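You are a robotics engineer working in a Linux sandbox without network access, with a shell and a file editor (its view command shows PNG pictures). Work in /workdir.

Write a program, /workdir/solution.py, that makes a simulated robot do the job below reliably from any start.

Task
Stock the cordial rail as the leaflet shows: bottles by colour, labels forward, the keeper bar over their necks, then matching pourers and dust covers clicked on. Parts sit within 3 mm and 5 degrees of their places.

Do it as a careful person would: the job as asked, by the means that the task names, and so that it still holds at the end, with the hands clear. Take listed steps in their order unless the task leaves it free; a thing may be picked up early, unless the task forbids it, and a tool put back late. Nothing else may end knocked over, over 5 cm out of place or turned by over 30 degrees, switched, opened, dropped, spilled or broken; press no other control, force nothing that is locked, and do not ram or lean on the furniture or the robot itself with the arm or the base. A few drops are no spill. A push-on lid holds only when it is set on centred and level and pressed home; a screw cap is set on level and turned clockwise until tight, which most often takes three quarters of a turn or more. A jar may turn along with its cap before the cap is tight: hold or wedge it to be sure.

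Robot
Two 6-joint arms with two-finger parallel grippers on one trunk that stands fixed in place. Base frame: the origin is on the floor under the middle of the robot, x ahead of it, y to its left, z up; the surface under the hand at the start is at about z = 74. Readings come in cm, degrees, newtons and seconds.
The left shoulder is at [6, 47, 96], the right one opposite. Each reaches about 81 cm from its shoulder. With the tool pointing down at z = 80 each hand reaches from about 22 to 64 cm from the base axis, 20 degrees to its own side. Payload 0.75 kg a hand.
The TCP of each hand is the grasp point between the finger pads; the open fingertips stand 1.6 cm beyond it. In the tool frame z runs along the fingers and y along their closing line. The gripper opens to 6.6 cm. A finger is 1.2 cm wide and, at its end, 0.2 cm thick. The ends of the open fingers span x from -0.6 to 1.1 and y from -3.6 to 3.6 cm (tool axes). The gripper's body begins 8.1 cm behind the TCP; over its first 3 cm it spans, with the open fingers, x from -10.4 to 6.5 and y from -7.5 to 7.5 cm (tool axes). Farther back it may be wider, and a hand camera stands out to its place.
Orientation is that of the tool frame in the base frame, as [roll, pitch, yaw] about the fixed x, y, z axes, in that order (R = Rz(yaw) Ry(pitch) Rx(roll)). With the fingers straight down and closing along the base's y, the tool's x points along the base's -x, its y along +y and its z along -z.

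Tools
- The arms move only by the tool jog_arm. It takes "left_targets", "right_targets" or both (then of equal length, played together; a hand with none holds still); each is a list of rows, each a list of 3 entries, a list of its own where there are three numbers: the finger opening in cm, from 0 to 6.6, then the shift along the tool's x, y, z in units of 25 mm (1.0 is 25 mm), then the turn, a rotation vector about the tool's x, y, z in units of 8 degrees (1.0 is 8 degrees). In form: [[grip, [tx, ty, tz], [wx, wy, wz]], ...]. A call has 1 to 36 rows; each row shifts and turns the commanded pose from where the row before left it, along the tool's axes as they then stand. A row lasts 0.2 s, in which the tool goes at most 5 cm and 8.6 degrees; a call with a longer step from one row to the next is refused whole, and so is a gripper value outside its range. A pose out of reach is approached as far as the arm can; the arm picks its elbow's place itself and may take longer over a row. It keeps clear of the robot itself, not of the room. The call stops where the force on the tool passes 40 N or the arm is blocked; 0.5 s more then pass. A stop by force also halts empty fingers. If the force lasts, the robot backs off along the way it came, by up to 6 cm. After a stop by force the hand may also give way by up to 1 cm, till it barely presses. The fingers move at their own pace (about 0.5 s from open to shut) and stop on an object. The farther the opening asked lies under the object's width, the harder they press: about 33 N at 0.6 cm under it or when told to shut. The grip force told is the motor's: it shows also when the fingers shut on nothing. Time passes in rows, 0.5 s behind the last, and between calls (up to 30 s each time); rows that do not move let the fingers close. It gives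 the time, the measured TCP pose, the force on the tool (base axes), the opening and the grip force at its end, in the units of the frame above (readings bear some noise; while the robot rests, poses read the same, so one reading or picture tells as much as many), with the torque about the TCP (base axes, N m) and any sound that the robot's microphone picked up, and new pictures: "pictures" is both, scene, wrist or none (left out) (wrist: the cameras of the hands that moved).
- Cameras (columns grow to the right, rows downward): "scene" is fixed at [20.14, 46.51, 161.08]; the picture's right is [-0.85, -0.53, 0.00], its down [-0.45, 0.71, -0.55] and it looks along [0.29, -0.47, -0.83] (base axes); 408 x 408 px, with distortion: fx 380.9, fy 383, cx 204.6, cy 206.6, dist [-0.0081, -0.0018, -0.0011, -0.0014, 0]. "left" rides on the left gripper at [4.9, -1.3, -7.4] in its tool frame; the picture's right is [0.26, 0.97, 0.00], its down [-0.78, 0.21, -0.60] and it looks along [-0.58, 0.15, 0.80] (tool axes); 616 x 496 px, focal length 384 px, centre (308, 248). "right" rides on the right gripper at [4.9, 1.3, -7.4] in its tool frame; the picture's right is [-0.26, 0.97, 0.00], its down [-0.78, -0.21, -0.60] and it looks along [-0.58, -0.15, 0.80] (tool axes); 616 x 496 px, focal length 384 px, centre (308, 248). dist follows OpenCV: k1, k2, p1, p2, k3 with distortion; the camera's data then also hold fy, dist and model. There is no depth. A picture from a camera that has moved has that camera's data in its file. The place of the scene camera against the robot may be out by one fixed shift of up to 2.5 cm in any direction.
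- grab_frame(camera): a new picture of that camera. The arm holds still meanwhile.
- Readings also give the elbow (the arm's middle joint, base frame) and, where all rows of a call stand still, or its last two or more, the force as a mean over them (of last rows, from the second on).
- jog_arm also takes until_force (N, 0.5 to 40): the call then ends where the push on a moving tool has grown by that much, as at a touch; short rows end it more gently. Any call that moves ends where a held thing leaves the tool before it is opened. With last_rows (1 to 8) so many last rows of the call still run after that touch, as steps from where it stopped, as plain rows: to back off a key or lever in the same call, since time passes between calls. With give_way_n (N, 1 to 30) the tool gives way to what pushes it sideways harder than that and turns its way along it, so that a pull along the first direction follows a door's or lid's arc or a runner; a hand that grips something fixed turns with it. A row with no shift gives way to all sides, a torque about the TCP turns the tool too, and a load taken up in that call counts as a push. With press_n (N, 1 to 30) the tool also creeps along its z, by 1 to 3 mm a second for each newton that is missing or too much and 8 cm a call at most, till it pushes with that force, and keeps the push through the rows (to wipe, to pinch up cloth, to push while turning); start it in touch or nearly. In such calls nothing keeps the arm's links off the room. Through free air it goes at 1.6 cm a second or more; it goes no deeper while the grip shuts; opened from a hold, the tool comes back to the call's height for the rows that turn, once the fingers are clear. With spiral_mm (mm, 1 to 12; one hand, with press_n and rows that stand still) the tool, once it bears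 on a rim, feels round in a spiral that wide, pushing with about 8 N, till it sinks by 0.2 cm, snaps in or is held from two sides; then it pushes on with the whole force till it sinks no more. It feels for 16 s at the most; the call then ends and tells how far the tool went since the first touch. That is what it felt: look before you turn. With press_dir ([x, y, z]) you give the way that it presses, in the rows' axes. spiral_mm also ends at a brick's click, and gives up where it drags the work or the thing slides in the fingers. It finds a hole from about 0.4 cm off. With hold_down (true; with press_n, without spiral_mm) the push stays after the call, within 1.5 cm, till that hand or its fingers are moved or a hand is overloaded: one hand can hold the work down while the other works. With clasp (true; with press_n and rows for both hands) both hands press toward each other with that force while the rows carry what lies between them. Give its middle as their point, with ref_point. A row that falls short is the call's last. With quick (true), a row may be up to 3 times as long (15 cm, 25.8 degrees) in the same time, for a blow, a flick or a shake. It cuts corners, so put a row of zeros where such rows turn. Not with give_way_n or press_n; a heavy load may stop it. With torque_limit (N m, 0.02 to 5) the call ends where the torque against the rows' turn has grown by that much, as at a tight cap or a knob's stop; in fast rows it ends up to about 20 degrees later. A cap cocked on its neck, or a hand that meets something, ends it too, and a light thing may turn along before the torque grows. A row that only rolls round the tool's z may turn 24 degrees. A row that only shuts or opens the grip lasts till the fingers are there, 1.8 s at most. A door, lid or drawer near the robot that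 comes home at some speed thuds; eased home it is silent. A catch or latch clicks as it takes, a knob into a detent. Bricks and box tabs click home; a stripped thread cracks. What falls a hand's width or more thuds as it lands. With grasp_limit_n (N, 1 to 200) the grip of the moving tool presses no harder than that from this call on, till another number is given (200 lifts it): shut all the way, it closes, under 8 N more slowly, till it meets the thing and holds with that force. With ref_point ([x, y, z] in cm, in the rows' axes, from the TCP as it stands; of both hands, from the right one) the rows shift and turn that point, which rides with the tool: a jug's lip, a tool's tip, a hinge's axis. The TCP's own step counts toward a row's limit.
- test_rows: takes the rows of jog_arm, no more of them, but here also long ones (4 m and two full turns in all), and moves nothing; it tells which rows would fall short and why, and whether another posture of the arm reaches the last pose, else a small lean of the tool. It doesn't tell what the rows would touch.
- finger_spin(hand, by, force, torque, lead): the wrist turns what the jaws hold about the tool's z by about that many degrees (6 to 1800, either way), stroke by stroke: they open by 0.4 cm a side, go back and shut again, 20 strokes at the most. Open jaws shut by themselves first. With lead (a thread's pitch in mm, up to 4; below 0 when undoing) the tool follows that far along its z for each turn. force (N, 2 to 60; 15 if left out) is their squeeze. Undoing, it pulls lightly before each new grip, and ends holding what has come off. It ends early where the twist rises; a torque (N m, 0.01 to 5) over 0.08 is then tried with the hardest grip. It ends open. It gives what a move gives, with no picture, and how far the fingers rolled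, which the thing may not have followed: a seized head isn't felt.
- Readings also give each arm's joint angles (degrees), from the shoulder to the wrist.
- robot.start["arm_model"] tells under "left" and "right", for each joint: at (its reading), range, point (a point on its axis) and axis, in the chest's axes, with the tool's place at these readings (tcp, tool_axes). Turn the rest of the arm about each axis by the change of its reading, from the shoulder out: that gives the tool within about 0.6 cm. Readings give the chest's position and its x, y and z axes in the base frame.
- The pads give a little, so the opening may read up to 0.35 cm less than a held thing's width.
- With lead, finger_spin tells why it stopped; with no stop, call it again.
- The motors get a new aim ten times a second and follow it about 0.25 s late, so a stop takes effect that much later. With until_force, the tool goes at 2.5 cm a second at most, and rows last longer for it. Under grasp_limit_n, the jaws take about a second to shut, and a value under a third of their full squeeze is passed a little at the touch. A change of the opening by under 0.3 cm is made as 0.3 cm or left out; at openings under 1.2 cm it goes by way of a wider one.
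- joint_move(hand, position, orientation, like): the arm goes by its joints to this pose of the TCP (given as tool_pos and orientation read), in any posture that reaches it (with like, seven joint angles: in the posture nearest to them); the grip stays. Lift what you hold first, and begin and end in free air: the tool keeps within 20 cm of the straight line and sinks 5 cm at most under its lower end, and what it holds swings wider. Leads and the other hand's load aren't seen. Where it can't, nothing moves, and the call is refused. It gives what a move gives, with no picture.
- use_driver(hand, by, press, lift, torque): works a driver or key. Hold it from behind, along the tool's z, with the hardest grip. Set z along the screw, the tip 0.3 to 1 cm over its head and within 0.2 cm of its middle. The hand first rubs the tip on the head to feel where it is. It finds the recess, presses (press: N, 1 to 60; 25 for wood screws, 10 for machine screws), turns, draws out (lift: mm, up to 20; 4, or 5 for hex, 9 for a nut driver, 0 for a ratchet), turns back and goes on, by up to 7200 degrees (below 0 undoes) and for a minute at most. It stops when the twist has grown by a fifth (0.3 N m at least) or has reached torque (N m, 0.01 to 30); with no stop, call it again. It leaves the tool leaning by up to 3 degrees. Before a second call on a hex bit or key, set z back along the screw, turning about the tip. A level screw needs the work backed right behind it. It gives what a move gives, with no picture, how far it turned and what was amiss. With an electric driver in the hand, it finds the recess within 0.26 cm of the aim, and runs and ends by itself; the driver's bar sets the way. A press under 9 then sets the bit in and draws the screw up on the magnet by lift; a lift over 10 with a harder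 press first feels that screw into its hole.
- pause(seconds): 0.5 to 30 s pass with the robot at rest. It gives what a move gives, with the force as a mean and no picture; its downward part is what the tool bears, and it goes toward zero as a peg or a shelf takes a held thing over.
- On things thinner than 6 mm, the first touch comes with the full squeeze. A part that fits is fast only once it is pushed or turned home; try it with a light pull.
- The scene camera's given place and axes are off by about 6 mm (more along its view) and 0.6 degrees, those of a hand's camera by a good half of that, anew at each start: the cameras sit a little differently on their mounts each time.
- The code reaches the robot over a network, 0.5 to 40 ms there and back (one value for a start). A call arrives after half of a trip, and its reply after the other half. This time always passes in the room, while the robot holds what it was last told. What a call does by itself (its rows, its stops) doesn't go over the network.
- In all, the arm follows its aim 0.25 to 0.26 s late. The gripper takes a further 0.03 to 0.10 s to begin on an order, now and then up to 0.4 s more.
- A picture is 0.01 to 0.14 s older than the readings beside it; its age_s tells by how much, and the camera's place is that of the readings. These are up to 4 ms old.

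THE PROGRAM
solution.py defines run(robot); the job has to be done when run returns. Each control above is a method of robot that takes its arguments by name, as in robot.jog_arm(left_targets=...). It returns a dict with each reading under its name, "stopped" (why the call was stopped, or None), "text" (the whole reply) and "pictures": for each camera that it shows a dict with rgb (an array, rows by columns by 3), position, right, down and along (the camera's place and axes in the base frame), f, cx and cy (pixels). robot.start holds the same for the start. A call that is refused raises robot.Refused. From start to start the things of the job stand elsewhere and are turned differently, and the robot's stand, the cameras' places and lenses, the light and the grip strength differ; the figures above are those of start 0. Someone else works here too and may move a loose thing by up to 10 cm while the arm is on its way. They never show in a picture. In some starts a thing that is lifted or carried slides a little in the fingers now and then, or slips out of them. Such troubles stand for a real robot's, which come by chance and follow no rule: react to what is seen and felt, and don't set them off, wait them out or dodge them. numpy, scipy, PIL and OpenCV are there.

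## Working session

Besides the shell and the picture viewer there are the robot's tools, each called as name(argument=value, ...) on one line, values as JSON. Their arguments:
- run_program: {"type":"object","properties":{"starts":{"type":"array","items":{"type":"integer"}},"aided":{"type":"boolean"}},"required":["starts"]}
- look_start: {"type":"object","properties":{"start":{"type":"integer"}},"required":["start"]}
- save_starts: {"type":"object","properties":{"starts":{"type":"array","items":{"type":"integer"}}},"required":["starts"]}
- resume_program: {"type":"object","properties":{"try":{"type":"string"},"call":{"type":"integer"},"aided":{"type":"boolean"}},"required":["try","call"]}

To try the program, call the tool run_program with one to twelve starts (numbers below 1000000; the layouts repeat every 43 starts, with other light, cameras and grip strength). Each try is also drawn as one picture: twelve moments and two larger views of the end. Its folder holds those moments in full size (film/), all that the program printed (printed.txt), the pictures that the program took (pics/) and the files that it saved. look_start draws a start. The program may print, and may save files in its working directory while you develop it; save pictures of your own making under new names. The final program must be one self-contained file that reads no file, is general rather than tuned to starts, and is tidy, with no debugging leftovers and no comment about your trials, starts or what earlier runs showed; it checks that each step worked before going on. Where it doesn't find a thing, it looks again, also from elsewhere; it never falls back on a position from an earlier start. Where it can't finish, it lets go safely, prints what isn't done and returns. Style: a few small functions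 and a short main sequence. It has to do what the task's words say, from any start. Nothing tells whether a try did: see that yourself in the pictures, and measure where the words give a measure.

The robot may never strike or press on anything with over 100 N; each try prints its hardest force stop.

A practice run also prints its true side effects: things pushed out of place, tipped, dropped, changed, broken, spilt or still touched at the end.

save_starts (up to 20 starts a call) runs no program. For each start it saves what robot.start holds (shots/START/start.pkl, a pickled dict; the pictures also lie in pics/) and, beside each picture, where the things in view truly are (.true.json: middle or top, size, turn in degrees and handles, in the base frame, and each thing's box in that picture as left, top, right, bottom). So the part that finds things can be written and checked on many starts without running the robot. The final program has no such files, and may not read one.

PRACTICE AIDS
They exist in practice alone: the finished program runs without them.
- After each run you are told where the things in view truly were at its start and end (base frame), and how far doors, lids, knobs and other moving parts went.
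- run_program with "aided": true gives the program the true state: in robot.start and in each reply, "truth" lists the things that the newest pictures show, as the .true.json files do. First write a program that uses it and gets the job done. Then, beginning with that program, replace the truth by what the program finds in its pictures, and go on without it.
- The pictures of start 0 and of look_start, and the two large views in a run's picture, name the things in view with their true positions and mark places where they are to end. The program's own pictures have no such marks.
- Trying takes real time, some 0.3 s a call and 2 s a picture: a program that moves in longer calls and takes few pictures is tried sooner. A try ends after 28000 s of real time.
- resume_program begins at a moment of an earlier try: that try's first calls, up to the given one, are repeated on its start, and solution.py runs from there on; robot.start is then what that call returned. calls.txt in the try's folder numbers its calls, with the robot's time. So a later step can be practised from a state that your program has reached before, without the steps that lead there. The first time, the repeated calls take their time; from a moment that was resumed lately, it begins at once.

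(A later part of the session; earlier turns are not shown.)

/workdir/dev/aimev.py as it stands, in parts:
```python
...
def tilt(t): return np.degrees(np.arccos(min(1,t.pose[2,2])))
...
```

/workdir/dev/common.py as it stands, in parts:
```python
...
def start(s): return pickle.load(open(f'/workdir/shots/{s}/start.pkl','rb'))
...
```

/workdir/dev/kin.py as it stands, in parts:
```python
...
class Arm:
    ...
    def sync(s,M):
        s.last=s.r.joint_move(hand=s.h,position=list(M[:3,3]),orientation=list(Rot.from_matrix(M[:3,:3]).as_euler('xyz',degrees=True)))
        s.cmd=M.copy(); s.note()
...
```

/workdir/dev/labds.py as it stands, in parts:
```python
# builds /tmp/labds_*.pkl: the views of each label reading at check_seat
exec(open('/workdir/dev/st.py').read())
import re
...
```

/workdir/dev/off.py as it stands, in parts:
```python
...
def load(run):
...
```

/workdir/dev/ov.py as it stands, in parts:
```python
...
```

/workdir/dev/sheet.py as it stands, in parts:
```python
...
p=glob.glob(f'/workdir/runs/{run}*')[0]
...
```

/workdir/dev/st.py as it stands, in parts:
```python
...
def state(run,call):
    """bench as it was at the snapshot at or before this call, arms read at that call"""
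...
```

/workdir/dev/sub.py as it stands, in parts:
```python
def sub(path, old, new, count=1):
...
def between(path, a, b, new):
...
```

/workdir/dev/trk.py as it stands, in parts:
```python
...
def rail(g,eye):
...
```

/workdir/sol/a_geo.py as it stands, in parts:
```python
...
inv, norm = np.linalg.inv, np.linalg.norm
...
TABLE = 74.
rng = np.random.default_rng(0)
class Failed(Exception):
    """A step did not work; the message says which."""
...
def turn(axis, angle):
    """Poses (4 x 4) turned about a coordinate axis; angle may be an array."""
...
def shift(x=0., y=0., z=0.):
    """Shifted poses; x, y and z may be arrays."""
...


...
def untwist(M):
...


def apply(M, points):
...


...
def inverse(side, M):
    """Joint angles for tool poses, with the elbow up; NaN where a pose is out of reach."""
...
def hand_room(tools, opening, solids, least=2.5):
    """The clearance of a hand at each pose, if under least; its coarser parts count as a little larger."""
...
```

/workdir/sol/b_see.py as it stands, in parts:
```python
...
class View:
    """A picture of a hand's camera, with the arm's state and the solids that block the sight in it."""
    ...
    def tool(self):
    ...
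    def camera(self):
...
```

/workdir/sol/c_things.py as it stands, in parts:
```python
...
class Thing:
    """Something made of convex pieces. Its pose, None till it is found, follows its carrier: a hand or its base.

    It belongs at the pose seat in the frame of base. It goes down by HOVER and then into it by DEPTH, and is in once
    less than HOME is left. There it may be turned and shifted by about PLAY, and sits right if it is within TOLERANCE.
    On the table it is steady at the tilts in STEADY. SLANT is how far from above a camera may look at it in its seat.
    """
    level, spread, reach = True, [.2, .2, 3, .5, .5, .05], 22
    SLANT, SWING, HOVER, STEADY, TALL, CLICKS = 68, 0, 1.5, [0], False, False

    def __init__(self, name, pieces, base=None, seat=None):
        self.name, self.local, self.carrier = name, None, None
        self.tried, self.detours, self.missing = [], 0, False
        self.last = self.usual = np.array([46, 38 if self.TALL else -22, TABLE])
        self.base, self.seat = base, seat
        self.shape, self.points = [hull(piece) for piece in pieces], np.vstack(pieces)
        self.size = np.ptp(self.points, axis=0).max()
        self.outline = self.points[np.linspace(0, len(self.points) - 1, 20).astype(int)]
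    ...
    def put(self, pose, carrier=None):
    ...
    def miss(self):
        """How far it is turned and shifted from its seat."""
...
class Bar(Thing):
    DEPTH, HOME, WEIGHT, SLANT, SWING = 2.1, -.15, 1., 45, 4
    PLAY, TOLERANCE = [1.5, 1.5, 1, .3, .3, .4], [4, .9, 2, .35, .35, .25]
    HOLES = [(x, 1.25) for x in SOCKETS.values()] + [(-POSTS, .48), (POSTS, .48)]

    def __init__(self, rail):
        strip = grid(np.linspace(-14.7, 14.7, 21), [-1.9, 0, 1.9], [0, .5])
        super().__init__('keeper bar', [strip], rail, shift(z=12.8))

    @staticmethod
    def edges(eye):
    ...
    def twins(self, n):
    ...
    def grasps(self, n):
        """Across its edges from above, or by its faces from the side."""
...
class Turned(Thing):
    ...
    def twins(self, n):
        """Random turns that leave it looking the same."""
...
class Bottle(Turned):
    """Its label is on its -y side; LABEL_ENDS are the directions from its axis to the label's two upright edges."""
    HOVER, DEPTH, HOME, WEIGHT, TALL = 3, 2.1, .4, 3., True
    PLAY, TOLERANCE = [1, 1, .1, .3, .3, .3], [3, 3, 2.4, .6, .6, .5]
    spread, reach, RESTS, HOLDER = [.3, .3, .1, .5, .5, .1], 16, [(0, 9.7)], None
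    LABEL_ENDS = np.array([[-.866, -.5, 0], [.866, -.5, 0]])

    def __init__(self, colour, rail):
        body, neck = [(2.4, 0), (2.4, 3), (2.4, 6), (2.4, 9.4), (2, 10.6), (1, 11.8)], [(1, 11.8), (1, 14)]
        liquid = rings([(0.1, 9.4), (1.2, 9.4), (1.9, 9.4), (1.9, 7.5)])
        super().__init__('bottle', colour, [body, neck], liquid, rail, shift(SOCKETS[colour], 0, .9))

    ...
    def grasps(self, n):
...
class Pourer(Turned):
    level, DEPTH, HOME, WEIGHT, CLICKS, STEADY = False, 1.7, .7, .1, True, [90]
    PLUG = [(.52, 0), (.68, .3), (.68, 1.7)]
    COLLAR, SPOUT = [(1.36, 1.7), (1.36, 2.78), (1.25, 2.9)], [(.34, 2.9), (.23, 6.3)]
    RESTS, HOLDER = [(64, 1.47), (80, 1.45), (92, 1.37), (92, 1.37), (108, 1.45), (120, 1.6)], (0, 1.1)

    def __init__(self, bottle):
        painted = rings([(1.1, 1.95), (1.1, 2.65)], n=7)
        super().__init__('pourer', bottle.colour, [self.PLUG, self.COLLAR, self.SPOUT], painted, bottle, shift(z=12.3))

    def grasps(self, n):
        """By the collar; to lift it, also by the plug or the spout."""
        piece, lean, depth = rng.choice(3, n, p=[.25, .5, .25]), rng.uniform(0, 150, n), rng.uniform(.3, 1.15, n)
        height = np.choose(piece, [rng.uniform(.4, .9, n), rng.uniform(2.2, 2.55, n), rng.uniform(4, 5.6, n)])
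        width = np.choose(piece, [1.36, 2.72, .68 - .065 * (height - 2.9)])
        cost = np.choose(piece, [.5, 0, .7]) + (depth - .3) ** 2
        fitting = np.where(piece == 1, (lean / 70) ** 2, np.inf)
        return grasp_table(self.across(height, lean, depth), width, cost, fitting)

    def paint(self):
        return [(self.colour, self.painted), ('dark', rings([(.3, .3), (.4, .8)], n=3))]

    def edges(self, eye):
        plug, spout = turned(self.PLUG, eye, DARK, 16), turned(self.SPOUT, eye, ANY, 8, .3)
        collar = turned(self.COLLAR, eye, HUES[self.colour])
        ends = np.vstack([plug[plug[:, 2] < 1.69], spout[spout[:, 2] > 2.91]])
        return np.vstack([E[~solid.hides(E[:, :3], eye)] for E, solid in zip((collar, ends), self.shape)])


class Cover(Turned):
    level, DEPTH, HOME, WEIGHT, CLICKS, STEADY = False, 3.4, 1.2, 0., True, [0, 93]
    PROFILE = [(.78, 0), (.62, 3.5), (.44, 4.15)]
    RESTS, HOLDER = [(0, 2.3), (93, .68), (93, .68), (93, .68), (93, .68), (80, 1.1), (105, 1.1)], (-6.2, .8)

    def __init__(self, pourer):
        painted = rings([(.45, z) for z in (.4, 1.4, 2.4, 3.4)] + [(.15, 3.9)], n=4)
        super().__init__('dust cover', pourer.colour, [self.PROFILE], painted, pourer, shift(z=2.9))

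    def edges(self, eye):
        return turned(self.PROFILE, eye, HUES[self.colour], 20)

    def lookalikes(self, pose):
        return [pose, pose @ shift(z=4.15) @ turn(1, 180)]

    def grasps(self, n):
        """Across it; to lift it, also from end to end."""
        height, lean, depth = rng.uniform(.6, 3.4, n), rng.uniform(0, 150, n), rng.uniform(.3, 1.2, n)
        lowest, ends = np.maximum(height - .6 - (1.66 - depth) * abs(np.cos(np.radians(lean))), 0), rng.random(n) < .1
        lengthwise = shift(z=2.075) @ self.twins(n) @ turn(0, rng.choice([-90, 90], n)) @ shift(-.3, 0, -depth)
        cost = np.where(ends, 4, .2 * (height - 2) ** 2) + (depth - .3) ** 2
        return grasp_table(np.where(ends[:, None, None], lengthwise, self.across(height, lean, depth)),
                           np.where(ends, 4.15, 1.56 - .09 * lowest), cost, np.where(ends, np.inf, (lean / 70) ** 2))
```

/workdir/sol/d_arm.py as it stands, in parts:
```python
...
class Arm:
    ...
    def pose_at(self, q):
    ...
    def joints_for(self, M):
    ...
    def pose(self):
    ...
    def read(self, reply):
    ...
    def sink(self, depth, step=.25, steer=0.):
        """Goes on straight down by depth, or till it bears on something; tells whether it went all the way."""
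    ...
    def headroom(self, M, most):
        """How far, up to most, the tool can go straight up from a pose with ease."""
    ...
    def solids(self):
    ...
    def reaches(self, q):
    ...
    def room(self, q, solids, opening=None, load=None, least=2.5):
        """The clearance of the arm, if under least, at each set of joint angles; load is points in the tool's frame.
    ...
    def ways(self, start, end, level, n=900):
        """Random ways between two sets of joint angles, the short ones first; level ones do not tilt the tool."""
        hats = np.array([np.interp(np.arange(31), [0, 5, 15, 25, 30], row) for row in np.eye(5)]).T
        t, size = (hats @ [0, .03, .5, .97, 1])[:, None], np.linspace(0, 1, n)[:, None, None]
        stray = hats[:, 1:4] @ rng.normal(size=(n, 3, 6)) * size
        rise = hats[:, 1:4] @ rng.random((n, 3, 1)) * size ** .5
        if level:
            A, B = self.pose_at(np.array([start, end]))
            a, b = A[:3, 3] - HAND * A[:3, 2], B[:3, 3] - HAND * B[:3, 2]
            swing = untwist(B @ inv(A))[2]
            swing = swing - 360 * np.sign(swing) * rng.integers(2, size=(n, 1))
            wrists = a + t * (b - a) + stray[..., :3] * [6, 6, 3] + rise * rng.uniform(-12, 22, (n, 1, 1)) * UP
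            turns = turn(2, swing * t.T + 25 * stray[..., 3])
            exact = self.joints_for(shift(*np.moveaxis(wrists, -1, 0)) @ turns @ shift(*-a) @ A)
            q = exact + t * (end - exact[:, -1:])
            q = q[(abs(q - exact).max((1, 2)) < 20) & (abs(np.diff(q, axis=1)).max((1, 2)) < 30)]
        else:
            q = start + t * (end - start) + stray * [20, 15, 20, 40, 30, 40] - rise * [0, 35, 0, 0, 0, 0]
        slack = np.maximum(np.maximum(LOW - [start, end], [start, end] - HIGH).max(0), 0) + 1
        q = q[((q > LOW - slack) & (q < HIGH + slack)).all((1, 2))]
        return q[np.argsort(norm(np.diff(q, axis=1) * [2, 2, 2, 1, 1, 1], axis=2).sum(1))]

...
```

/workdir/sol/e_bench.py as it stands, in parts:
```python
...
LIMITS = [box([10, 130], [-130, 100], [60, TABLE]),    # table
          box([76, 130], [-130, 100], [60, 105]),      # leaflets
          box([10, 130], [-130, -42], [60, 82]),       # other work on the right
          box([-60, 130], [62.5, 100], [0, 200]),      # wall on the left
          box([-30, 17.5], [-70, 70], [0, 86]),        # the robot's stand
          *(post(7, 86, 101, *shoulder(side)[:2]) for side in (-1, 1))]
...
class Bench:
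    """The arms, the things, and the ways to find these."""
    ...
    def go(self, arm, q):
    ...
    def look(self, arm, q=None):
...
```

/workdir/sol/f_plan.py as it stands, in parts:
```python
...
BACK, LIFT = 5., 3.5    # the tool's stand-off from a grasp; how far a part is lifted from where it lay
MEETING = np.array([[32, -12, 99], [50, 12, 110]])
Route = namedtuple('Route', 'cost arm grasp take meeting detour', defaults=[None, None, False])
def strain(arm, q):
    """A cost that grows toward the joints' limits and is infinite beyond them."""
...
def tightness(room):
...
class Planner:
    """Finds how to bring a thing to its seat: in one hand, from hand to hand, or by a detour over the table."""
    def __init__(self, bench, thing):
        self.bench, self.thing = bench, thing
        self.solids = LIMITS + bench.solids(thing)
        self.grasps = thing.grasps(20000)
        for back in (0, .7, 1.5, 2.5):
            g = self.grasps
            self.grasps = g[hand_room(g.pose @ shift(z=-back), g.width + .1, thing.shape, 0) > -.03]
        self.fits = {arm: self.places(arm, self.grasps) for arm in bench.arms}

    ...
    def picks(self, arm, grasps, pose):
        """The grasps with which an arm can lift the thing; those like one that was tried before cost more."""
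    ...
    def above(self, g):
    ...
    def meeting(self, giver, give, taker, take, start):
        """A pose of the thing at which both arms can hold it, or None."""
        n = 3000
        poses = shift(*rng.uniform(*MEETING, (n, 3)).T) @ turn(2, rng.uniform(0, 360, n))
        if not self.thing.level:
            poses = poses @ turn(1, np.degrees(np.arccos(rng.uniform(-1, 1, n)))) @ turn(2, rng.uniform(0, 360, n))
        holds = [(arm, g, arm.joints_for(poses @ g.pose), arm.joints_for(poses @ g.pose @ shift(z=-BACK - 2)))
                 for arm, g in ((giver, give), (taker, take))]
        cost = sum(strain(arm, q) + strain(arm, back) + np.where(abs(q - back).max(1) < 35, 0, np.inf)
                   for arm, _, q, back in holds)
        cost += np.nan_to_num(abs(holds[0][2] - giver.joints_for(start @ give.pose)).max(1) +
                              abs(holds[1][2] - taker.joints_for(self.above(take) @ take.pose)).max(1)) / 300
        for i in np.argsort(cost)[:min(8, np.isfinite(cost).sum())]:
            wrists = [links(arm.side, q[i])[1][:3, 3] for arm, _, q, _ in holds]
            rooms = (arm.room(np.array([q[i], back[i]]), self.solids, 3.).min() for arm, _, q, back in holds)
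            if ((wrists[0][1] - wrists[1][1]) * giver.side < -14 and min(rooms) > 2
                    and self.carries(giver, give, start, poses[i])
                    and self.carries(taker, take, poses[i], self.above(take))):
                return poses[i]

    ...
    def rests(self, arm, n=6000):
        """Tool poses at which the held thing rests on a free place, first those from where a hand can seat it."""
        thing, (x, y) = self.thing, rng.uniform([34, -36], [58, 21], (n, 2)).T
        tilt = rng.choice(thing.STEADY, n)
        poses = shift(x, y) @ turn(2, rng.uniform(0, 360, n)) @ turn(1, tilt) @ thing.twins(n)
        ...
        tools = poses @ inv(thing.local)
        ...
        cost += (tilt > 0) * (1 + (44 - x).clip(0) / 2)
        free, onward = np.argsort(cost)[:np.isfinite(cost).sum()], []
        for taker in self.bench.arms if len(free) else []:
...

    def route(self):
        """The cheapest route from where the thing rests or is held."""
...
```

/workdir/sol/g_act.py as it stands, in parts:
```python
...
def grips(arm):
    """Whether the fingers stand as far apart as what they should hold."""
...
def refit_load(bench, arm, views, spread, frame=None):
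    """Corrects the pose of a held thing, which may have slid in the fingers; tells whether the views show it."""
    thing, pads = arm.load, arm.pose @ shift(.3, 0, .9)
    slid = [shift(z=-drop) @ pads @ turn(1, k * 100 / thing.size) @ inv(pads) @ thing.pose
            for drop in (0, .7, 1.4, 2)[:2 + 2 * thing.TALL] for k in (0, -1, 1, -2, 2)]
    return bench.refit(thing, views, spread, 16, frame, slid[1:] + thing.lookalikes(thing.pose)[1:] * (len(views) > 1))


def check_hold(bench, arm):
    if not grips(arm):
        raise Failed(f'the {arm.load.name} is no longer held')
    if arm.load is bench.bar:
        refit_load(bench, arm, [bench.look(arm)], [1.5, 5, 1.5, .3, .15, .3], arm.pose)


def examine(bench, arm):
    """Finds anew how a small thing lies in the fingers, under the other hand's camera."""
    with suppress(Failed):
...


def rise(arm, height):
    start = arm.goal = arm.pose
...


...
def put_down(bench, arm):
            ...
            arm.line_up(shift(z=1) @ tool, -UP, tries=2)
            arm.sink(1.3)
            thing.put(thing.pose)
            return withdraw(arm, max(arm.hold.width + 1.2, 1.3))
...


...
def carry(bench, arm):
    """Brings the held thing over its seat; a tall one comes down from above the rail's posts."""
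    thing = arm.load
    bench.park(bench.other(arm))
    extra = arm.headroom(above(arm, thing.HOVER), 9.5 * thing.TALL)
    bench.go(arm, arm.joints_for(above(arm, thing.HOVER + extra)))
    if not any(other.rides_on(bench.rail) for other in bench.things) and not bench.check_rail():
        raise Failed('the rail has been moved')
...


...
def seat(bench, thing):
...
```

```bash
cd /workdir && cat dev/sub.py && python3 - <<'E'
exec(open('/workdir/dev/sub.py').read())
G,F,D,C='sol/g_act.py','sol/f_plan.py','sol/d_arm.py','sol/c_things.py'
sub(C,'''    It belongs at the pose seat in the frame of base. It goes down by HOVER and then into it by DEPTH, and is in once
    less than HOME is left. There it may be turned and shifted by about PLAY, and sits right if it is within TOLERANCE.
    On the table it is steady at the tilts in STEADY. SLANT is how far from above a camera may look at it in its seat.
    """
    level, spread, reach = True, [.2, .2, 3, .5, .5, .05], 22
    SLANT, SWING, HOVER, STEADY, TALL, CLICKS = 68, 0, 1.5, [0], False, False
''','''    It belongs at the pose seat in the frame of base. It comes down by up to DESCENT, is aimed, goes down by HOVER and
    then into its seat by DEPTH, and is in once less than HOME is left. There it may be turned and shifted by about
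    PLAY, and sits right if it is within TOLERANCE. On the table it is steady at the tilts in STEADY. In the fingers it
    may swing by the angles in SWAYS. SLANT is how far from above a camera may look at it in its seat.
    """
    level, spread, reach = True, [.2, .2, 3, .5, .5, .05], 22
    SLANT, SWING, DESCENT, HOVER, STEADY, TALL, CLICKS = 68, 0, 0, 1.5, [0], False, False
''')
sub(C,'''    DEPTH, HOME, WEIGHT, SLANT, SWING = 2.1, -.15, 1., 45, 4
''','''    DESCENT, DEPTH, HOME, WEIGHT, SLANT, SWING, SWAYS = 6, 2.1, -.15, 1., 45, 4, np.linspace(-48, 48, 25)
''')
sub(C,'''    HOVER, DEPTH, HOME, WEIGHT, TALL = 3, 2.1, .4, 3., True
''','''    DESCENT, HOVER, DEPTH, HOME, WEIGHT, TALL, SWAYS = 9.5, 3, 2.1, .4, 3., True, np.linspace(-14, 14, 5)
''')
sub(C,'''    level, DEPTH, HOME, WEIGHT, CLICKS, STEADY = False, 1.7, .7, .1, True, [90]
''','''    level, DEPTH, HOME, WEIGHT, CLICKS, STEADY, SWAYS = False, 1.7, .7, .1, True, [90], np.linspace(-32, 32, 5)
''')
sub(C,'''    level, DEPTH, HOME, WEIGHT, CLICKS, STEADY = False, 3.4, 1.2, 0., True, [0, 93]
''','''    level, DEPTH, HOME, WEIGHT, CLICKS, STEADY, SWAYS = False, 3.4, 1.2, 0., True, [0, 93], np.linspace(-48, 48, 5)
''')
sub(G,'''    slid = [shift(z=-drop) @ pads @ turn(1, k * 100 / thing.size) @ inv(pads) @ thing.pose
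            for drop in (0, .7, 1.4, 2)[:2 + 2 * thing.TALL] for k in (0, -1, 1, -2, 2)]
''','''    slid = [shift(z=-drop) @ pads @ turn(1, sway) @ inv(pads) @ thing.pose
            for drop in (0, .7, 1.4, 2)[:2 + 2 * thing.TALL] for sway in sorted(thing.SWAYS, key=abs)]
''')
sub(G,'''def check_hold(bench, arm):
    if not grips(arm):
        raise Failed(f'the {arm.load.name} is no longer held')
    if arm.load is bench.bar:
        refit_load(bench, arm, [bench.look(arm)], [1.5, 5, 1.5, .3, .15, .3], arm.pose)


''','')
sub(G,'''    """Finds anew how a small thing lies in the fingers, under the other hand's camera."""''','''    """Finds anew how a thing lies in the fingers, under the other hand's camera."""''')
sub(G,'''def rise(arm, height):''','''def check_hold(bench, arm):
    """Makes sure that the load is still held; the long bar is also looked at, as it may swing in the fingers."""
    if not grips(arm):
        raise Failed(f'the {arm.load.name} is no longer held')
    if arm.load is bench.bar and not refit_load(bench, arm, [bench.look(arm)], [1.5, 5, 1.5, .5, .15, .5], arm.pose):
        examine(bench, arm)


def rise(arm, height):''')
sub(G,'''            arm.sink(1.3)
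''','''            if arm.sink(2.6):
                raise Failed(f'nothing bears the {thing.name} where it is to be set down')
''')
sub(G,'''    """Brings the held thing over its seat; a tall one comes down from above the rail's posts."""''','''    """Brings the held thing over its seat; a large one comes straight down from well above."""''')
sub(G,'''    extra = arm.headroom(above(arm, thing.HOVER), 9.5 * thing.TALL)
    bench.go(arm, arm.joints_for(above(arm, thing.HOVER + extra)))
''','''    extra = arm.headroom(above(arm, thing.HOVER), thing.DESCENT)
    bench.go(arm, arm.joints_for(above(arm, thing.HOVER + extra)))
    check_hold(bench, arm)
    if thing is bench.bar and norm(thing.miss[:3]) > 6:
        raise Failed(f'the {thing.name} has swung in the fingers')
''')
sub(D,'''        if level:
            A, B = self.pose_at(np.array([start, end]))
''','''        A, B = self.pose_at(np.array([start, end]))
        if level and A[2, :3] @ B[2, :3] > .975:
''')
sub(D,'''the short ones first; level ones do not tilt the tool."""''','''the short ones first; level ones keep the tool's tilt."""''')
E
grep -n "def rests" -A 20 sol/f_plan.py | head -5; sed -n 186,220p sol/a_geo.py
```

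```text
def sub(path, old, new, count=1):
    path='/workdir/sol/'+path
    s=open(path).read()
    assert old in s, (path, old[:70])
    open(path,'w').write(s.replace(old,new,count))
def between(path, a, b, new):
    path='/workdir/sol/'+path
    s=open(path).read()
    i=s.index(a);j=s.index(b,i) if b else len(s)
    open(path,'w').write(s[:i]+new+s[j:])
143:    def rests(self, arm, n=6000):
144-        """Tool poses at which the held thing rests on a free place, first those from where a hand can seat it."""
145-        thing, (x, y) = self.thing, rng.uniform([34, -36], [58, 21], (n, 2)).T
146-        tilt = rng.choice(thing.STEADY, n)
147-        poses = shift(x, y) @ turn(2, rng.uniform(0, 360, n)) @ turn(1, tilt) @ thing.twins(n)
    return least


def skin(xs, ys, zs, pitch):
    """Points all over the faces of a box."""
    points = grid(*(np.linspace(a, b, int(np.ceil((b - a) / pitch)) + 1) for a, b in (xs, ys, zs)))
    return points[((points == points.min(0)) != (points == points.max(0))).any(1)]


def finger(side, zs, pitch=9.):
    """Points on the outline of one shut finger at some depths along the tool."""
    taper = np.minimum(1, (1.66 - np.array(zs)) / 7.2)
    cuts = [skin([-.25 - 2.55 * t, .9 + 1.9 * t], [0, .24 + 2.1 * t], [z, z], pitch) for z, t in zip(zs, taper)]
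    return np.vstack(cuts) * [1, side, 1]


BODY = [skin([-2.3, 2.3], [-7.3, 7.3], [-10.8, -7.5], 1.7),       # palm
        skin([3.8, 6.5], [-2.3, 2.3], [-10, -7.3], 1.7),          # camera
        skin([-10.9, -6], [-2.4, 2.4], [-14.2, -10.5], 1.7),      # motor
        rings([(3.2, -13), (3.2, -14.5), (3.2, -16), (4, -19), (4, -20.5), (4, -22)])]
BODY_SOLIDS, FINGER_SOLIDS = [hull(points) for points in BODY], [hull(finger(s, [1.66, -5.5, -8.1])) for s in (-1, 1)]
HAND_POINTS = ([(finger(s, np.linspace(1.66, -1.4, 8), .5), s, 0) for s in (-1, 1)] +
               [(finger(s, np.linspace(-2, -6.8, 7), .8), s, .3) for s in (-1, 1)] +
               [(points, 0, .8) for points in BODY])


def hand_solids(opening):
    return [solid.at(shift(y=s * opening / 2)) for s, solid in zip((-1, 1), FINGER_SOLIDS)] + BODY_SOLIDS


def hand_room(tools, opening, solids, least=2.5):
    """The clearance of a hand at each pose, if under least; its coarser parts count as a little larger."""
    for points, s, extra in HAND_POINTS:
        least = clearance(tools @ shift(y=s * opening / 2), points, solids, least + extra) - extra
    return leastTraceback (most recent call last):
  File "<stdin>", line 3, in <module>
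  File "<string>", line 3, in sub
FileNotFoundError: [Errno 2] No such file or directory: '/workdir/sol/sol/c_things.py'
```

```bash
cd /workdir && python3 - <<'E'
exec(open('/workdir/dev/sub.py').read())
G,F,D,C='g_act.py','f_plan.py','d_arm.py','c_things.py'
sub(C,'''    It belongs at the pose seat in the frame of base. It goes down by HOVER and then into it by DEPTH, and is in once
    less than HOME is left. There it may be turned and shifted by about PLAY, and sits right if it is within TOLERANCE.
    On the table it is steady at the tilts in STEADY. SLANT is how far from above a camera may look at it in its seat.
    """
    level, spread, reach = True, [.2, .2, 3, .5, .5, .05], 22
    SLANT, SWING, HOVER, STEADY, TALL, CLICKS = 68, 0, 1.5, [0], False, False
''','''    It belongs at the pose seat in the frame of base. It comes down by up to DESCENT, is aimed, goes down by HOVER and
    then into its seat by DEPTH, and is in once less than HOME is left. There it may be turned and shifted by about
    PLAY, and sits right if it is within TOLERANCE. On the table it is steady at the tilts in STEADY. In the fingers it
    may sway by the angles in SWAYS. SLANT is how far from above a camera may look at it in its seat.
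    """
    level, spread, reach = True, [.2, .2, 3, .5, .5, .05], 22
    SLANT, SWING, DESCENT, HOVER, STEADY, TALL, CLICKS = 68, 0, 0, 1.5, [0], False, False
''')
sub(C,'''    DEPTH, HOME, WEIGHT, SLANT, SWING = 2.1, -.15, 1., 45, 4
''','''    DESCENT, DEPTH, HOME, WEIGHT, SLANT, SWING, SWAYS = 6, 2.1, -.15, 1., 45, 4, np.linspace(-48, 48, 25)
''')
sub(C,'''    HOVER, DEPTH, HOME, WEIGHT, TALL = 3, 2.1, .4, 3., True
''','''    DESCENT, HOVER, DEPTH, HOME, WEIGHT, TALL, SWAYS = 9.5, 3, 2.1, .4, 3., True, np.linspace(-14, 14, 5)
''')
sub(C,'''    level, DEPTH, HOME, WEIGHT, CLICKS, STEADY = False, 1.7, .7, .1, True, [90]
''','''    level, DEPTH, HOME, WEIGHT, CLICKS, STEADY, SWAYS = False, 1.7, .7, .1, True, [90], np.linspace(-32, 32, 5)
''')
sub(C,'''    level, DEPTH, HOME, WEIGHT, CLICKS, STEADY = False, 3.4, 1.2, 0., True, [0, 93]
''','''    level, DEPTH, HOME, WEIGHT, CLICKS, STEADY, SWAYS = False, 3.4, 1.2, 0., True, [0, 93], np.linspace(-48, 48, 5)
''')
sub(G,'''    slid = [shift(z=-drop) @ pads @ turn(1, k * 100 / thing.size) @ inv(pads) @ thing.pose
            for drop in (0, .7, 1.4, 2)[:2 + 2 * thing.TALL] for k in (0, -1, 1, -2, 2)]
''','''    slid = [shift(z=-drop) @ pads @ turn(1, sway) @ inv(pads) @ thing.pose
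            for drop in (0, .7, 1.4, 2)[:2 + 2 * thing.TALL] for sway in sorted(thing.SWAYS, key=abs)]
''')
sub(G,'''def check_hold(bench, arm):
    if not grips(arm):
        raise Failed(f'the {arm.load.name} is no longer held')
    if arm.load is bench.bar:
        refit_load(bench, arm, [bench.look(arm)], [1.5, 5, 1.5, .3, .15, .3], arm.pose)


''','')
sub(G,'''    """Finds anew how a small thing lies in the fingers, under the other hand's camera."""''','''    """Finds anew how a thing lies in the fingers, under the other hand's camera."""''')
sub(G,'''def rise(arm, height):''','''def check_hold(bench, arm):
    """Makes sure that the load is still held; the long bar is also looked at, as it may sway in the fingers."""
    if not grips(arm):
        raise Failed(f'the {arm.load.name} is no longer held')
    if arm.load is bench.bar and not refit_load(bench, arm, [bench.look(arm)], [1.5, 5, 1.5, .5, .15, .5], arm.pose):
        examine(bench, arm)


def rise(arm, height):''')
sub(G,'''            arm.sink(1.3)
''','''            if arm.sink(2.6):
                raise Failed(f'nothing bears the {thing.name} where it is to be set down')
''')
sub(G,'''    """Brings the held thing over its seat; a tall one comes down from above the rail's posts."""''','''    """Brings the held thing over its seat; a large one comes straight down from well above."""''')
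sub(G,'''    extra = arm.headroom(above(arm, thing.HOVER), 9.5 * thing.TALL)
    bench.go(arm, arm.joints_for(above(arm, thing.HOVER + extra)))
''','''    extra = arm.headroom(above(arm, thing.HOVER), thing.DESCENT)
    bench.go(arm, arm.joints_for(above(arm, thing.HOVER + extra)))
    check_hold(bench, arm)
    if thing is bench.bar and norm(thing.miss[:3]) > 6:
        raise Failed(f'the {thing.name} has swayed in the fingers')
''')
sub(D,'''        if level:
            A, B = self.pose_at(np.array([start, end]))
''','''        A, B = self.pose_at(np.array([start, end]))
        if level and A[2, :3] @ B[2, :3] > .975:
''')
sub(D,'''the short ones first; level ones do not tilt the tool."""''','''the short ones first; level ones keep the tool's tilt."""''')
between(F,'    def rests(self, arm, n=6000):','        free, onward =','''    def rests(self, arm, n=6000):
        """Tool poses at which to leave the held thing on a free place, first those from where a hand can seat it."""
        thing, (inset, y) = self.thing, rng.uniform([2, -36], [26, 21], (n, 2)).T
        tilt = rng.choice(thing.STEADY, n)
        poses = turn(2, rng.uniform(0, 360, n)) @ turn(1, tilt) @ thing.twins(n)
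        nearest, _, lowest = apply(poses, thing.points).min(1).T
        poses = shift(self.brink + inset - nearest, y, TABLE - lowest) @ poses
        jut = -hand_room(poses @ inv(thing.local), arm.hold.width, LIMITS[:1], 0.)    # of the fingers, under the thing
        tools = shift(z=jut) @ poses @ inv(thing.local)
        q = arm.joints_for(np.array([tools, shift(z=2) @ tools, tools @ shift(z=-BACK)]))
        cost = strain(arm, q).max(0) + tightness(arm.room(q[0], LIMITS, arm.hold.width + 1.2))
        cost += 4 * tightness((arm.room(q[0], self.bench.solids(thing), least=6.) - 2) / 6)
        cost += np.where(jut < 1.5, 20 * jut, np.inf) + (8 - inset).clip(0) / 4
        cost += (tilt > 0) * (1 + (12 - inset).clip(0) / 2)
''')
sub(F,'''        self.solids = LIMITS + bench.solids(thing)
''','''        self.solids = LIMITS + bench.solids(thing)
        self.brink = apply(bench.board.pose, bench.board.points)[:, 0].min()    # from here on there is table
''')
sub(F,'''MEETING = np.array([[32, -12, 99], [50, 12, 110]])''','''MEETING = np.array([[32, -12, 99], [54, 12, 110]])''')
sub(F,'''                              abs(holds[1][2] - taker.joints_for(self.above(take) @ take.pose)).max(1)) / 300
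''','''                              abs(holds[1][2] - taker.joints_for(self.above(take) @ take.pose)).max(1)) / 300
        cost += (self.brink + 6 - poses[:, 0, 3]).clip(0) / 8
''')
E
sed -n 174,187p sol/a_geo.py; sed -n 1,80p dev/log.py
```

```text
def clearance(poses, points, solids, least):
    """Lowers least to the distance from the points, moved to each of the poses, to the solids."""
    middle = points.mean(0)
    middles, radius = apply(poses, middle[None])[:, 0].astype(np.float32), norm(points - middle, axis=1).max()
    least = np.where(np.isnan(middles[:, 0]), -np.inf, least)
    rows, points = poses[:, :3].astype(np.float32), np.c_[points, np.ones(len(points))].astype(np.float32)
    centres = np.array([solid.centre for solid in solids]).reshape(-1, 3)
    outside = np.maximum(np.nanmin(middles, 0, initial=1e3) - centres, centres - np.nanmax(middles, 0, initial=-1e3))
    for solid, gap in zip(solids, norm(outside.clip(0), axis=1) - radius - least.max(initial=0)):
        near = gap < solid.radius and (solid.distance(middles) < radius + least) & (least > -1)
        if np.any(near):
            least[near] = np.minimum(least[near], solid.distance(points @ np.swapaxes(rows[near], 1, 2)).min(1))
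    return least



# ---- development logging
wrap=lambda a:(a+180)%360-180
import pickle,time,sys
np.set_printoptions(precision=2,suppress=True,linewidth=220)
TRUTH={};PICS=[];CALLS=[];STATE={};TAG=['']
def note(*a): print(f'[{len(CALLS)+STATE.get("n",0)}]',*a)
class Spy:
    def __init__(s,r): s.r=r;s.start=r.start;s.Refused=r.Refused;s.keep(r.start)
    def keep(s,rep):
        for t in rep.get('truth') or []:
            o=TRUTH.get(t['name'])
            if o and norm(np.array(o['centre'])-t['centre'])>1.5 and not any(a.load for a in STATE['b'].arms): note('MOVED',t['name'],o['centre'],t['centre'],o['yaw'],t['yaw'],t['tilt'],[a.pose[:3,3] for a in STATE['b'].arms])
            TRUTH[t['name']]=t
    def __getattr__(s,n):
        def f(**k):
            rep=getattr(s.r,n)(**k);s.keep(rep)
            CALLS.append((n,k,{a:b for a,b in rep.items() if a not in('pictures','truth')}))
            if n=='grab_frame':
                b=STATE['b'];arm=getattr(b,k['camera'])
                PICS.append(dict(h=arm.name,q=arm.q,width=arm.width,call=len(CALLS),tag=TAG[0],truth=dict(TRUTH),other=(b.other(arm).q,b.other(arm).width),things={t.name:(t.pose,t.carrier and t.carrier.name) for t in b.things}))
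            else:
                snd=[f'{a}: {v}' for a,v in rep.items() if ('sound' in a or 'heard' in a) and v]
                if rep.get('stopped') or snd: note('!!',rep.get('stopped'),snd)
            return rep
        return f
_Bench=Bench
def Bench(robot):
    b=STATE['b']=_Bench(robot);return b
def dump():
    b=STATE['b'];pickle.dump(dict(pics=PICS,calls=CALLS,errors=[a.errors for a in b.arms],things={t.name:(t.pose,t.carrier and t.carrier.name) for t in b.things}),open('log.pkl','wb'))
def snap(name):
    b=STATE['b'];note('SNAP',name)
    pickle.dump(dict(arms=[(a.errors,a.opening,a.play,a.aim,a.load and a.load.name) for a in b.arms],more=[(a.hold,a.goal,a.trim,a.band) for a in b.arms],things={t.name:(t.local,t.carrier and t.carrier.name) for t in b.things},seats={t.name:t.seat for t in b.things},truth=dict(TRUTH),n=len(CALLS)+STATE.get('n',0)),open(f'snap_{len(CALLS)+STATE.get("n",0)}.pkl','wb'))
def restore(b,path):
    d=pickle.load(open(path,'rb'));N={t.name:t for t in b.things+list(b.arms)};N[None]=None
    for a,(e,o,p,aim,l) in zip(b.arms,d['arms']): a.set_errors(e);a.opening,a.load=o,N[l]
    for n,(l,c) in d['things'].items(): N[n].local,N[n].carrier=l,N[c]
    for n,m in d.get('seats',{}).items(): N[n].seat=m
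    for a,x in zip(b.arms,d['arms']): a.rest(x[2])
    for a,x,y in zip(b.arms,d['arms'],d.get('more',[])): a.hold,a.goal,a.trim,a.band=y;a.aim=x[3]
    TRUTH.update(d['truth']);STATE['n']=d['n']
FR=dict(green='apple',red='cherry',yellow='lemon',blue='blueberry')
def tname(t): return {'rail':'cordial rail','board':'pourer board'}.get(t.name) or (FR[t.colour]+' cordial bottle' if isinstance(t,Bottle) else t.name)
def tr(t):
    x=TRUTH.get(tname(t));return x and (x['centre'],x['yaw'],x['tilt'])
def show(t):
    if t.pose is None: return f'{t.name} None truth {tr(t)}'
    c=apply(t.pose,(t.points.min(0)+t.points.max(0))[None]/2)[0]
    return f'{t.name} {c} yaw {np.degrees(np.arctan2(t.pose[1,0],t.pose[0,0])):.1f} tilt {np.degrees(np.arccos(min(1,t.pose[2,2]))):.1f} truth {tr(t)}'
```

```bash
cd /workdir && cat > /tmp/t1.py <<'E'
exec(open('/workdir/dev/st.py').read())
import json
from PIL import Image
for name in ('469_left','485_left','500_left'):
  for x,lean in ((5.1,-22.6),(5.3,-23),(4.9,-22)):
    f=f'/workdir/runs/044_start101/pics/{name}.png'
    b=Bench(Rob);j=json.load(open(f[:-3]+'json'));arm=b.left
    C=shift(*j['position']);C[:3,:3]=Rotation.from_matrix(np.c_[j['right'],j['down'],j['along']]).as_matrix()
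    arm.q=inverse(arm.side,C@inv(arm.mount));arm.width=3.8
    v=View(arm,np.array(Image.open(f).convert('RGB')))
    G=shift(x,0,.25)@turn(1,180-lean)@shift(-.3,0,-.6);b.bar.put(arm.pose@inv(G),arm);arm.load=b.bar
    t=time.time();ok=refit_load(b,arm,[v],[1.5,5,1.5,.5,.15,.5],arm.pose);G=inv(b.bar.local)
    print(name,ok,'lean',np.degrees(np.arctan2(G[0,2],-G[2,2])).round(1),(G@shift(.3,0,.6))[:3,3],round(time.time()-t,1))
b=state('042_start39',531);arm=next(a for a in b.arms if a.load);print(arm.load.name)
t=time.time();P=Planner(b,arm.load);r=P.rests(arm);print(len(r),P.brink,time.time()-t)
for M in r[:4]: print((M@arm.load.local)[:3,3],untwist(M@arm.load.local)[:3])
E
python3 /tmp/t1.py; grep -l DETOUR runs/04[02]*/out.txt | head -20; grep -h -A12 DETOUR runs/042*/out.txt | grep "DETOUR\|SNAP" | cut -c1-150
```

```text
469_left True lean -57.5 [ 4.63  0.09 -0.24] 0.7
469_left True lean -57.0 [ 4.66  0.08 -0.21] 0.7
469_left True lean -57.1 [ 4.65  0.08 -0.22] 0.7
485_left True lean -33.3 [ 5.1  -0.06  0.3 ] 0.7
485_left True lean -33.4 [ 5.1  -0.06  0.3 ] 0.7
485_left True lean -33.3 [ 5.1  -0.06  0.3 ] 0.7
500_left True lean -43.1 [ 4.95  0.07 -0.04] 0.7
500_left True lean -41.5 [4.98 0.05 0.02] 0.7
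500_left True lean -43.4 [4.97 0.06 0.02] 0.7
keeper bar
20 35.06492957179789 1.299189567565918
[ 67.33 -33.62  74.86] [ 0.   -0.   -7.19]
[ 70.34 -35.54  74.86] [  0.    -0.   -16.25]
[ 69.19 -34.61  74.86] [ -0.     0.   -17.39]
[ 60.   -34.43  74.86] [ -0.    -0.   -11.49]
runs/040_start28/out.txt
runs/040_start33/out.txt
runs/042_start37/out.txt
runs/042_start40/out.txt
runs/042_start43/out.txt
runs/042_start52/out.txt
runs/042_start72/out.txt
runs/042_start78/out.txt
[755] ROUTE yellow pourer 12.3 right w 2.72 4.32 0.0 tilt 36 cam under at [-0.99 -0.02  2.51] -> DETOUR cpu 1.4
[1122] ROUTE yellow dust cover 10.9 right w 1.55 3.15 0.0 tilt 12 cam over at [0.12 0.34 2.27] -> DETOUR cpu 1.2
[1232] ROUTE blue dust cover 11.0 right w 1.53 3.13 0.0 tilt 25 cam under at [0.07 0.1  2.58] -> DETOUR cpu 1.3
[889] ROUTE green dust cover 14.2 right w 1.4 3.0 0.0 tilt 7 cam over at [-1.08 -0.02  1.98] -> DETOUR cpu 1.3
[1131] ROUTE blue dust cover 11.0 right w 1.56 3.16 0.0 tilt 2 cam over at [ 0.11 -0.3   2.28] -> DETOUR cpu 1.3
[1370] ROUTE blue dust cover 11.0 right w 1.54 3.14 0.0 tilt 7 cam over at [-0.3  -0.19  2.41] -> DETOUR cpu 1.4
[1007] ROUTE blue dust cover 10.9 right w 1.56 3.16 0.0 tilt 4 cam over at [ 0.3  -0.12  2.25] -> DETOUR cpu 1.3
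[940] ROUTE red dust cover 14.0 right w 1.4 3.0 0.0 tilt 5 cam under at [-1.15  0.03  2.52] -> DETOUR cpu 1.4
[868] ROUTE yellow dust cover 10.9 right w 1.55 3.15 0.0 tilt 2 cam over at [0.14 0.28 2.37] -> DETOUR cpu 1.3
[967] ROUTE blue dust cover 11.0 right w 1.53 3.13 0.0 tilt 3 cam under at [0.24 0.12 2.57] -> DETOUR cpu 1.1
```

```bash
cd /workdir && python3 - <<'E'
exec(open('/workdir/dev/sub.py').read())
sub('f_plan.py','''        cost += 4 * tightness((arm.room(q[0], self.bench.solids(thing), least=6.) - 2) / 6)''','''        cost += 4 * tightness((arm.room(q[0], self.solids[1:], least=6.) - 2) / 6)''')
E
cat > /tmp/t2.py <<'E'
exec(open('/workdir/dev/st.py').read())
b=state('042_start39',531);arm=next(a for a in b.arms if a.load)
t=time.time();P=Planner(b,arm.load);r=P.rests(arm);print(len(r),P.brink,time.time()-t)
for M in r[:4]: print((M@arm.load.local)[:3,3],untwist(M@arm.load.local)[:3])
def scene(rail,board):
    b=Bench(Rob);b.rail.put(shift(*rail[:2],TABLE)@turn(2,rail[2]));b.board.put(shift(*board[:2],TABLE)@turn(2,board[2]+90))
    for t in b.bottles+[b.bar]: t.put(b.rail.pose@t.seat,b.rail)
    return b
b=scene((49,12.8,-57),(44.7,-17,-92));p=b.pourers[2];print(p.name)
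for yaw in range(0,360,30):
    p.put(shift(70.1,-15.2,75.37)@turn(2,yaw)@turn(1,92)@shift(z=-3.15));out=[]
    for k in range(3):
        P=Planner(b,p);n=len(P.picks(b.right,P.grasps,p.pose));
        try: r=P.route();out.append((n,round(r.cost,1),'D' if r.detour else 'P' if r.take is not None else ''))
        except Failed: out.append((n,None))
    print(yaw,out)
E
python3 /tmp/t2.py
```

```text
9 35.06492957179789 1.6007201671600342
[53.52 -1.22 74.86] [-0.   -0.   -1.03]
[ 59.47 -31.6   74.86] [  0.   -0.  -11.4]
[ 52.9  -30.71  74.86] [-0.   -0.   -1.76]
[ 58.95 -30.79  74.86] [-0.    0.    1.11]
yellow pourer
0 [(23, np.float64(7.2), 'P'), (22, np.float64(8.1), 'P'), (30, np.float64(7.8), 'P')]
30 [(49, np.float64(6.5), 'P'), (44, np.float64(6.5), 'P'), (44, np.float64(6.8), 'P')]
60 [(23, np.float64(7.8), 'P'), (26, np.float64(7.4), 'P'), (31, np.float64(7.2), 'P')]
90 [(6, np.float64(10.6), 'P'), (12, np.float64(10.1), 'P'), (12, np.float64(10.6), 'P')]
120 [(4, np.float64(12.5), 'P'), (6, np.float64(13.1), 'P'), (1, np.float64(13.4), 'P')]
150 [(12, np.float64(12.8), 'P'), (8, np.float64(11.5), 'P'), (8, np.float64(11.2), 'P')]
180 [(12, np.float64(10.0), 'P'), (13, np.float64(11.3), 'P'), (13, np.float64(9.3), 'P')]
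210 [(18, np.float64(9.9), 'P'), (19, np.float64(9.8), 'P'), (17, np.float64(9.4), 'P')]
240 [(12, np.float64(11.0), 'P'), (16, np.float64(9.9), 'P'), (20, np.float64(9.6), 'P')]
270 [(9, np.float64(11.9), 'P'), (8, np.float64(12.1), 'P'), (10, np.float64(11.2), 'P')]
300 [(1, np.float64(17.2), 'P'), (1, np.float64(17.1), 'P'), (4, np.float64(13.2), 'P')]
330 [(8, np.float64(10.5), 'P'), (10, np.float64(10.6), 'P'), (7, np.float64(10.0), 'P')]
```

```bash
cd /workdir && cat > /tmp/t3.py <<'E'
exec(open('/tmp/t2.py').read().split("b=state")[0]);exec('def scene'+open('/tmp/t2.py').read().split("def scene")[1].split('for yaw')[0])
_c=cheapest
def cheapest(g,n):
    r=_c(g,n);print('   ',len(g),'->',len(r),end='');return r
for yaw in (120,300,30):
    p.put(shift(70.1,-15.2,75.37)@turn(2,yaw)@turn(1,92)@shift(z=-3.15))
    P=Planner(b,p);print();g=P.picks(b.right,P.grasps,p.pose);print()
    for x in g[:6]:
        M=p.pose@x.pose;print(round(x.cost,1),x.width.round(2),'tilt',np.degrees(np.arccos(-M[2,2])).round(),M[:3,2],b.right.joints_for(M),b.right.joints_for(shift(z=LIFT)@M))
    T=p.pose@P.grasps.pose;q=b.right.joints_for(T);ok=b.right.reaches(q);print('reach',ok.sum(),'table',(ok&(hand_room(T,P.grasps.width+.5,LIMITS[:1])>-.1)).sum(),'all',(ok&(hand_room(T,P.grasps.width+.5,LIMITS)>-.1)).sum())
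E
python3 /tmp/t3.py; python3 dev/sheet.py 044_start101 640 830 4 | cut -c1-600
```

```text
yellow pourer
    15028 -> 3037    1500 -> 1186    15028 -> 597    597 -> 463
    15028 -> 43    43 -> 7
6.9 0.58 tilt 46.0 [ 0.58  0.42 -0.7 ] [24.92 65.11 51.08 22.89 19.97 63.35] [24.92 60.88 52.51 20.25 22.57 66.18]
7.3 0.59 tilt 44.0 [ 0.6   0.35 -0.72] [26.22 65.61 49.16  8.01 21.55 78.43] [26.22 61.44 50.51  7.13 24.35 79.38]
7.6 1.36 tilt 44.0 [ 0.6   0.34 -0.72] [  23.26   65.91   47.87   10.77   23.13 -106.19] [  23.26   61.8    49.14    9.67   25.93 -104.98]
7.8 1.36 tilt 47.0 [ 0.6   0.42 -0.68] [  21.68   65.4    50.98   30.55   19.8  -126.25] [  21.68   61.13   52.49   27.09   22.21 -122.55]
8.3 0.54 tilt 44.0 [ 0.61  0.31 -0.72] [27.8  65.44 49.25 -1.67 21.75 88.57] [27.8  61.3  50.56 -1.48 24.59 88.38]
8.3 0.61 tilt 46.0 [ 0.69  0.22 -0.69] [ 29.16  65.45  50.72 -23.98  19.83 110.67] [ 29.16  61.19  52.22 -21.23  22.38 107.72]
reach 69 table 14 all 14
    14918 -> 2985    1500 -> 1188    14918 -> 612    612 -> 467
    14918 -> 44    44 -> 3
7.1 0.59 tilt 44.0 [ 0.58  0.37 -0.72] [  24.05   65.9    48.14   15.01   23.4  -106.77] [  24.05   61.76   49.45   13.5    26.14 -105.11]
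7.1 1.36 tilt 44.0 [ 0.64  0.28 -0.72] [ 29.68  64.94  50.09 -11.43  21.55 -78.18] [ 29.68  60.81  51.34 -10.16  24.38 -79.57]
8.0 1.36 tilt 44.0 [ 0.67  0.21 -0.72] [ 30.99  65.37  49.25 -24.14  23.81 114.42] [ 30.99  61.24  50.53 -21.76  26.43 111.8 ]
reach 71 table 9 all 9
    14951 -> 2978    1500 -> 1193    14951 -> 592    592 -> 455
    14951 -> 173    173 -> 49
2.8 1.36 tilt 36.0 [ 0.51  0.28 -0.81] [25.72 62.08 51.57  3.45 30.72 -7.01] [25.72 58.3  52.08  3.15 33.99 -6.66]
3.1 1.36 tilt 37.0 [ 0.51  0.31 -0.8 ] [ 25.11  62.53  51.97   7.93  28.8  -10.16] [25.11 58.65 52.68  7.21 31.94 -9.33]
3.2 1.36 tilt 40.0 [ 0.58  0.27 -0.77] [26.48 61.14 55.81 -1.73 23.46 -3.72] [26.48 57.17 56.61 -1.54 26.64 -3.93]
3.3 1.36 tilt 41.0 [ 0.5   0.43 -0.75] [ 22.68  61.34  55.81  27.8   25.93 -24.62] [ 22.68  57.34  56.67  25.09  28.75 -21.57]
3.3 1.36 tilt 41.0 [ 0.5   0.43 -0.75] [ 22.68  61.34  55.81  27.8   25.93 -24.62] [ 22.68  57.34  56.67  25.09  28.75 -21.57]
3.8 1.36 tilt 42.0 [ 0.65  0.14 -0.74] [ 29.83  60.95  56.95 -29.41  24.23  16.46] [ 29.83  56.92  57.84 -26.34  27.01  13.06]
reach 192 table 86 all 86
161 161
[('648', '698_right.png'), ('650', '700_right.png'), ('674', '725_right.png'), ('676', '727_right.png'), ('678', '729_right.png'), ('680', '731_right.png'), ('682', '733_right.png'), ('684', '735_right.png'), ('687', '739_right.png'), ('689', '741_right.png'), ('692', '744_right.png'), ('695', '747_right.png'), ('714', '766_left.png'), ('716', '768_left.png'), ('747', '800_right.png'), ('749', '802_right.png'), ('753', '806_right.png'), ('758', '811_right.png'), ('779', '833_left.png'), ('784', '838_left.png'), ('800', '854_right.png'), ('802', '856_right.png')]
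```

```bash
cd /workdir && python3 - <<'E'
import pickle
s=pickle.load(open('shots/0/start.pkl','rb'))
m=s['arm_model']['right']
for k,v in (m.items() if isinstance(m,dict) else enumerate(m)): print(k,v)
E
sed -n 82,119p sol/a_geo.py; grep -n "" runs/044_start108/printed.txt; python3 - <<'E'
import json,glob
rows=[]
for i in range(43):
    T={}
    for f in glob.glob(f'/workdir/shots/{i}/pics/*.true.json'):
        d=json.load(open(f));d=d if isinstance(d,list) else d.get('things',d)
        for t in d: T[t['name']]=t
    for n,t in T.items():
        c=t.get('centre') or t.get('middle')
        if ('pourer' in n or 'cover' in n) and 'board' not in n:
            r=((c[0]-6)**2+(c[1]+47)**2)**.5
            if r>66: rows.append((round(r,1),i,n,c,t.get('yaw'),t.get('tilt')))
for r in sorted(rows)[::-1]: print(r)
E
```

```text
at [51.02, 11.9, 0.0, 83.92, 0.15, 85.42, 50.66]
range [[-175.0, 175.0], [-104.0, 70.0], [0.0, 0.0], [2.0, 178.0], [-175.0, 175.0], [-105.0, 126.0], [-175.0, 175.0]]
point [[6.0, -47.0, -4.81], [6.0, -47.0, 0.0], [6.0, -47.0, 0.0], [13.56, -37.66, 28.13], [26.07, -22.2, 26.1], [32.33, -14.46, 25.09], [32.17, -14.62, 14.61]]
axis [[0.0, 0.0, 1.0], [-0.7773, 0.6291, 0.0], [0.0, 0.0, 0.0], [-0.7773, 0.6291, 0.0], [0.6258, 0.7733, -0.1014], [-0.7772, 0.6293, 0.0026], [-0.0157, -0.0151, -0.9998]]
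slides [False, False, False, False, False, False, False]
tcp [32.03, -14.77, 5.12]
tool_axes [[-0.9999, -0.0051, 0.0149], [-0.0053, 0.9999, -0.015], [-0.0149, -0.0151, -0.9998]]
# -------------------------------------------------------------- kinematics

UPPER, FORE, HAND = (5.955, 0, 30.), 30., 19.98
LOW, HIGH = np.array([-170, -95, 24, -168, 14, -168]), np.array([170, 66, 160, 168, 120, 168])


def shoulder(side):
    """side is -1 for the left arm and 1 for the right."""
    return np.array([6., -47. * side, 96.])


def links(side, q):
    """The poses of elbow, wrist and tool at these joint angles."""
    q = np.moveaxis(q, -1, 0)
    elbow = shift(*shoulder(side)) @ turn(2, side * q[0]) @ turn(1, q[1]) @ shift(*UPPER)
    wrist = elbow @ turn(1, q[2]) @ shift(z=FORE)
    return elbow, wrist, wrist @ turn(2, side * q[3]) @ turn(1, q[4]) @ turn(2, side * q[5]) @ shift(z=HAND)


def forward(side, q):
    return links(side, q)[2]


def inverse(side, M):
    """Joint angles for tool poses, with the elbow up; NaN where a pose is out of reach."""
    x, y, z = np.moveaxis(M[..., :3, 3] - HAND * M[..., :3, 2] - shoulder(side), -1, 0)
    a, crank, d = norm(UPPER), np.arctan2(UPPER[0], UPPER[2]), np.sqrt(x * x + y * y + z * z)
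    with np.errstate(invalid='ignore'):
        q3 = np.degrees(np.arccos((d * d - a * a - FORE ** 2) / (2 * a * FORE)) + crank)
        q2 = np.degrees(np.arctan2(np.hypot(x, y), z) - np.arccos((d * d + a * a - FORE ** 2) / (2 * a * d)) - crank)
    q1 = np.degrees(np.arctan2(y, x))
    W = turn(1, -q2 - q3) @ turn(2, -q1) @ M
    q4, q5, q6 = np.degrees([np.arctan2(W[..., 1, 2], W[..., 0, 2]), np.arccos(np.clip(W[..., 2, 2], -1, 1)),
                             np.arctan2(W[..., 2, 1], -W[..., 2, 0])])
    return np.stack([side * q1, q2, q3, side * q4, q5, side * q6], -1)


# ------------------------------------------------------------------ solids
1:seat: the right arm stopped: right hand out of reach, approached as far as the arm can
2:recover: the right arm stopped: right hand out of reach, approached as far as the arm can
3:recover: the right arm stopped: right hand out of reach, approached as far as the arm can
4:The rail is stocked.
(71.6, 15, 'yellow pourer', [70.1, -15.2, 75.3], 17.0, 93)
(67.6, 18, 'yellow pourer', [67.6, -19.2, 75.3], 169.0, 93)
(67.5, 6, 'yellow pourer', [68.2, -20.7, 75.3], -178.0, 93)
(67.0, 39, 'yellow pourer', [64.8, -14.8, 76.1], 126.0, 93)
(66.8, 21, 'yellow pourer', [69.1, -25.0, 75.3], -19.0, 93)
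(66.7, 22, 'red dust cover', [70.2, -29.0, 74.7], -175.0, 93)
(66.4, 34, 'yellow pourer', [68.7, -25.0, 75.3], -152.0, 93)
(66.2, 23, 'red dust cover', [68.1, -24.1, 75.5], 50.0, 94)
```

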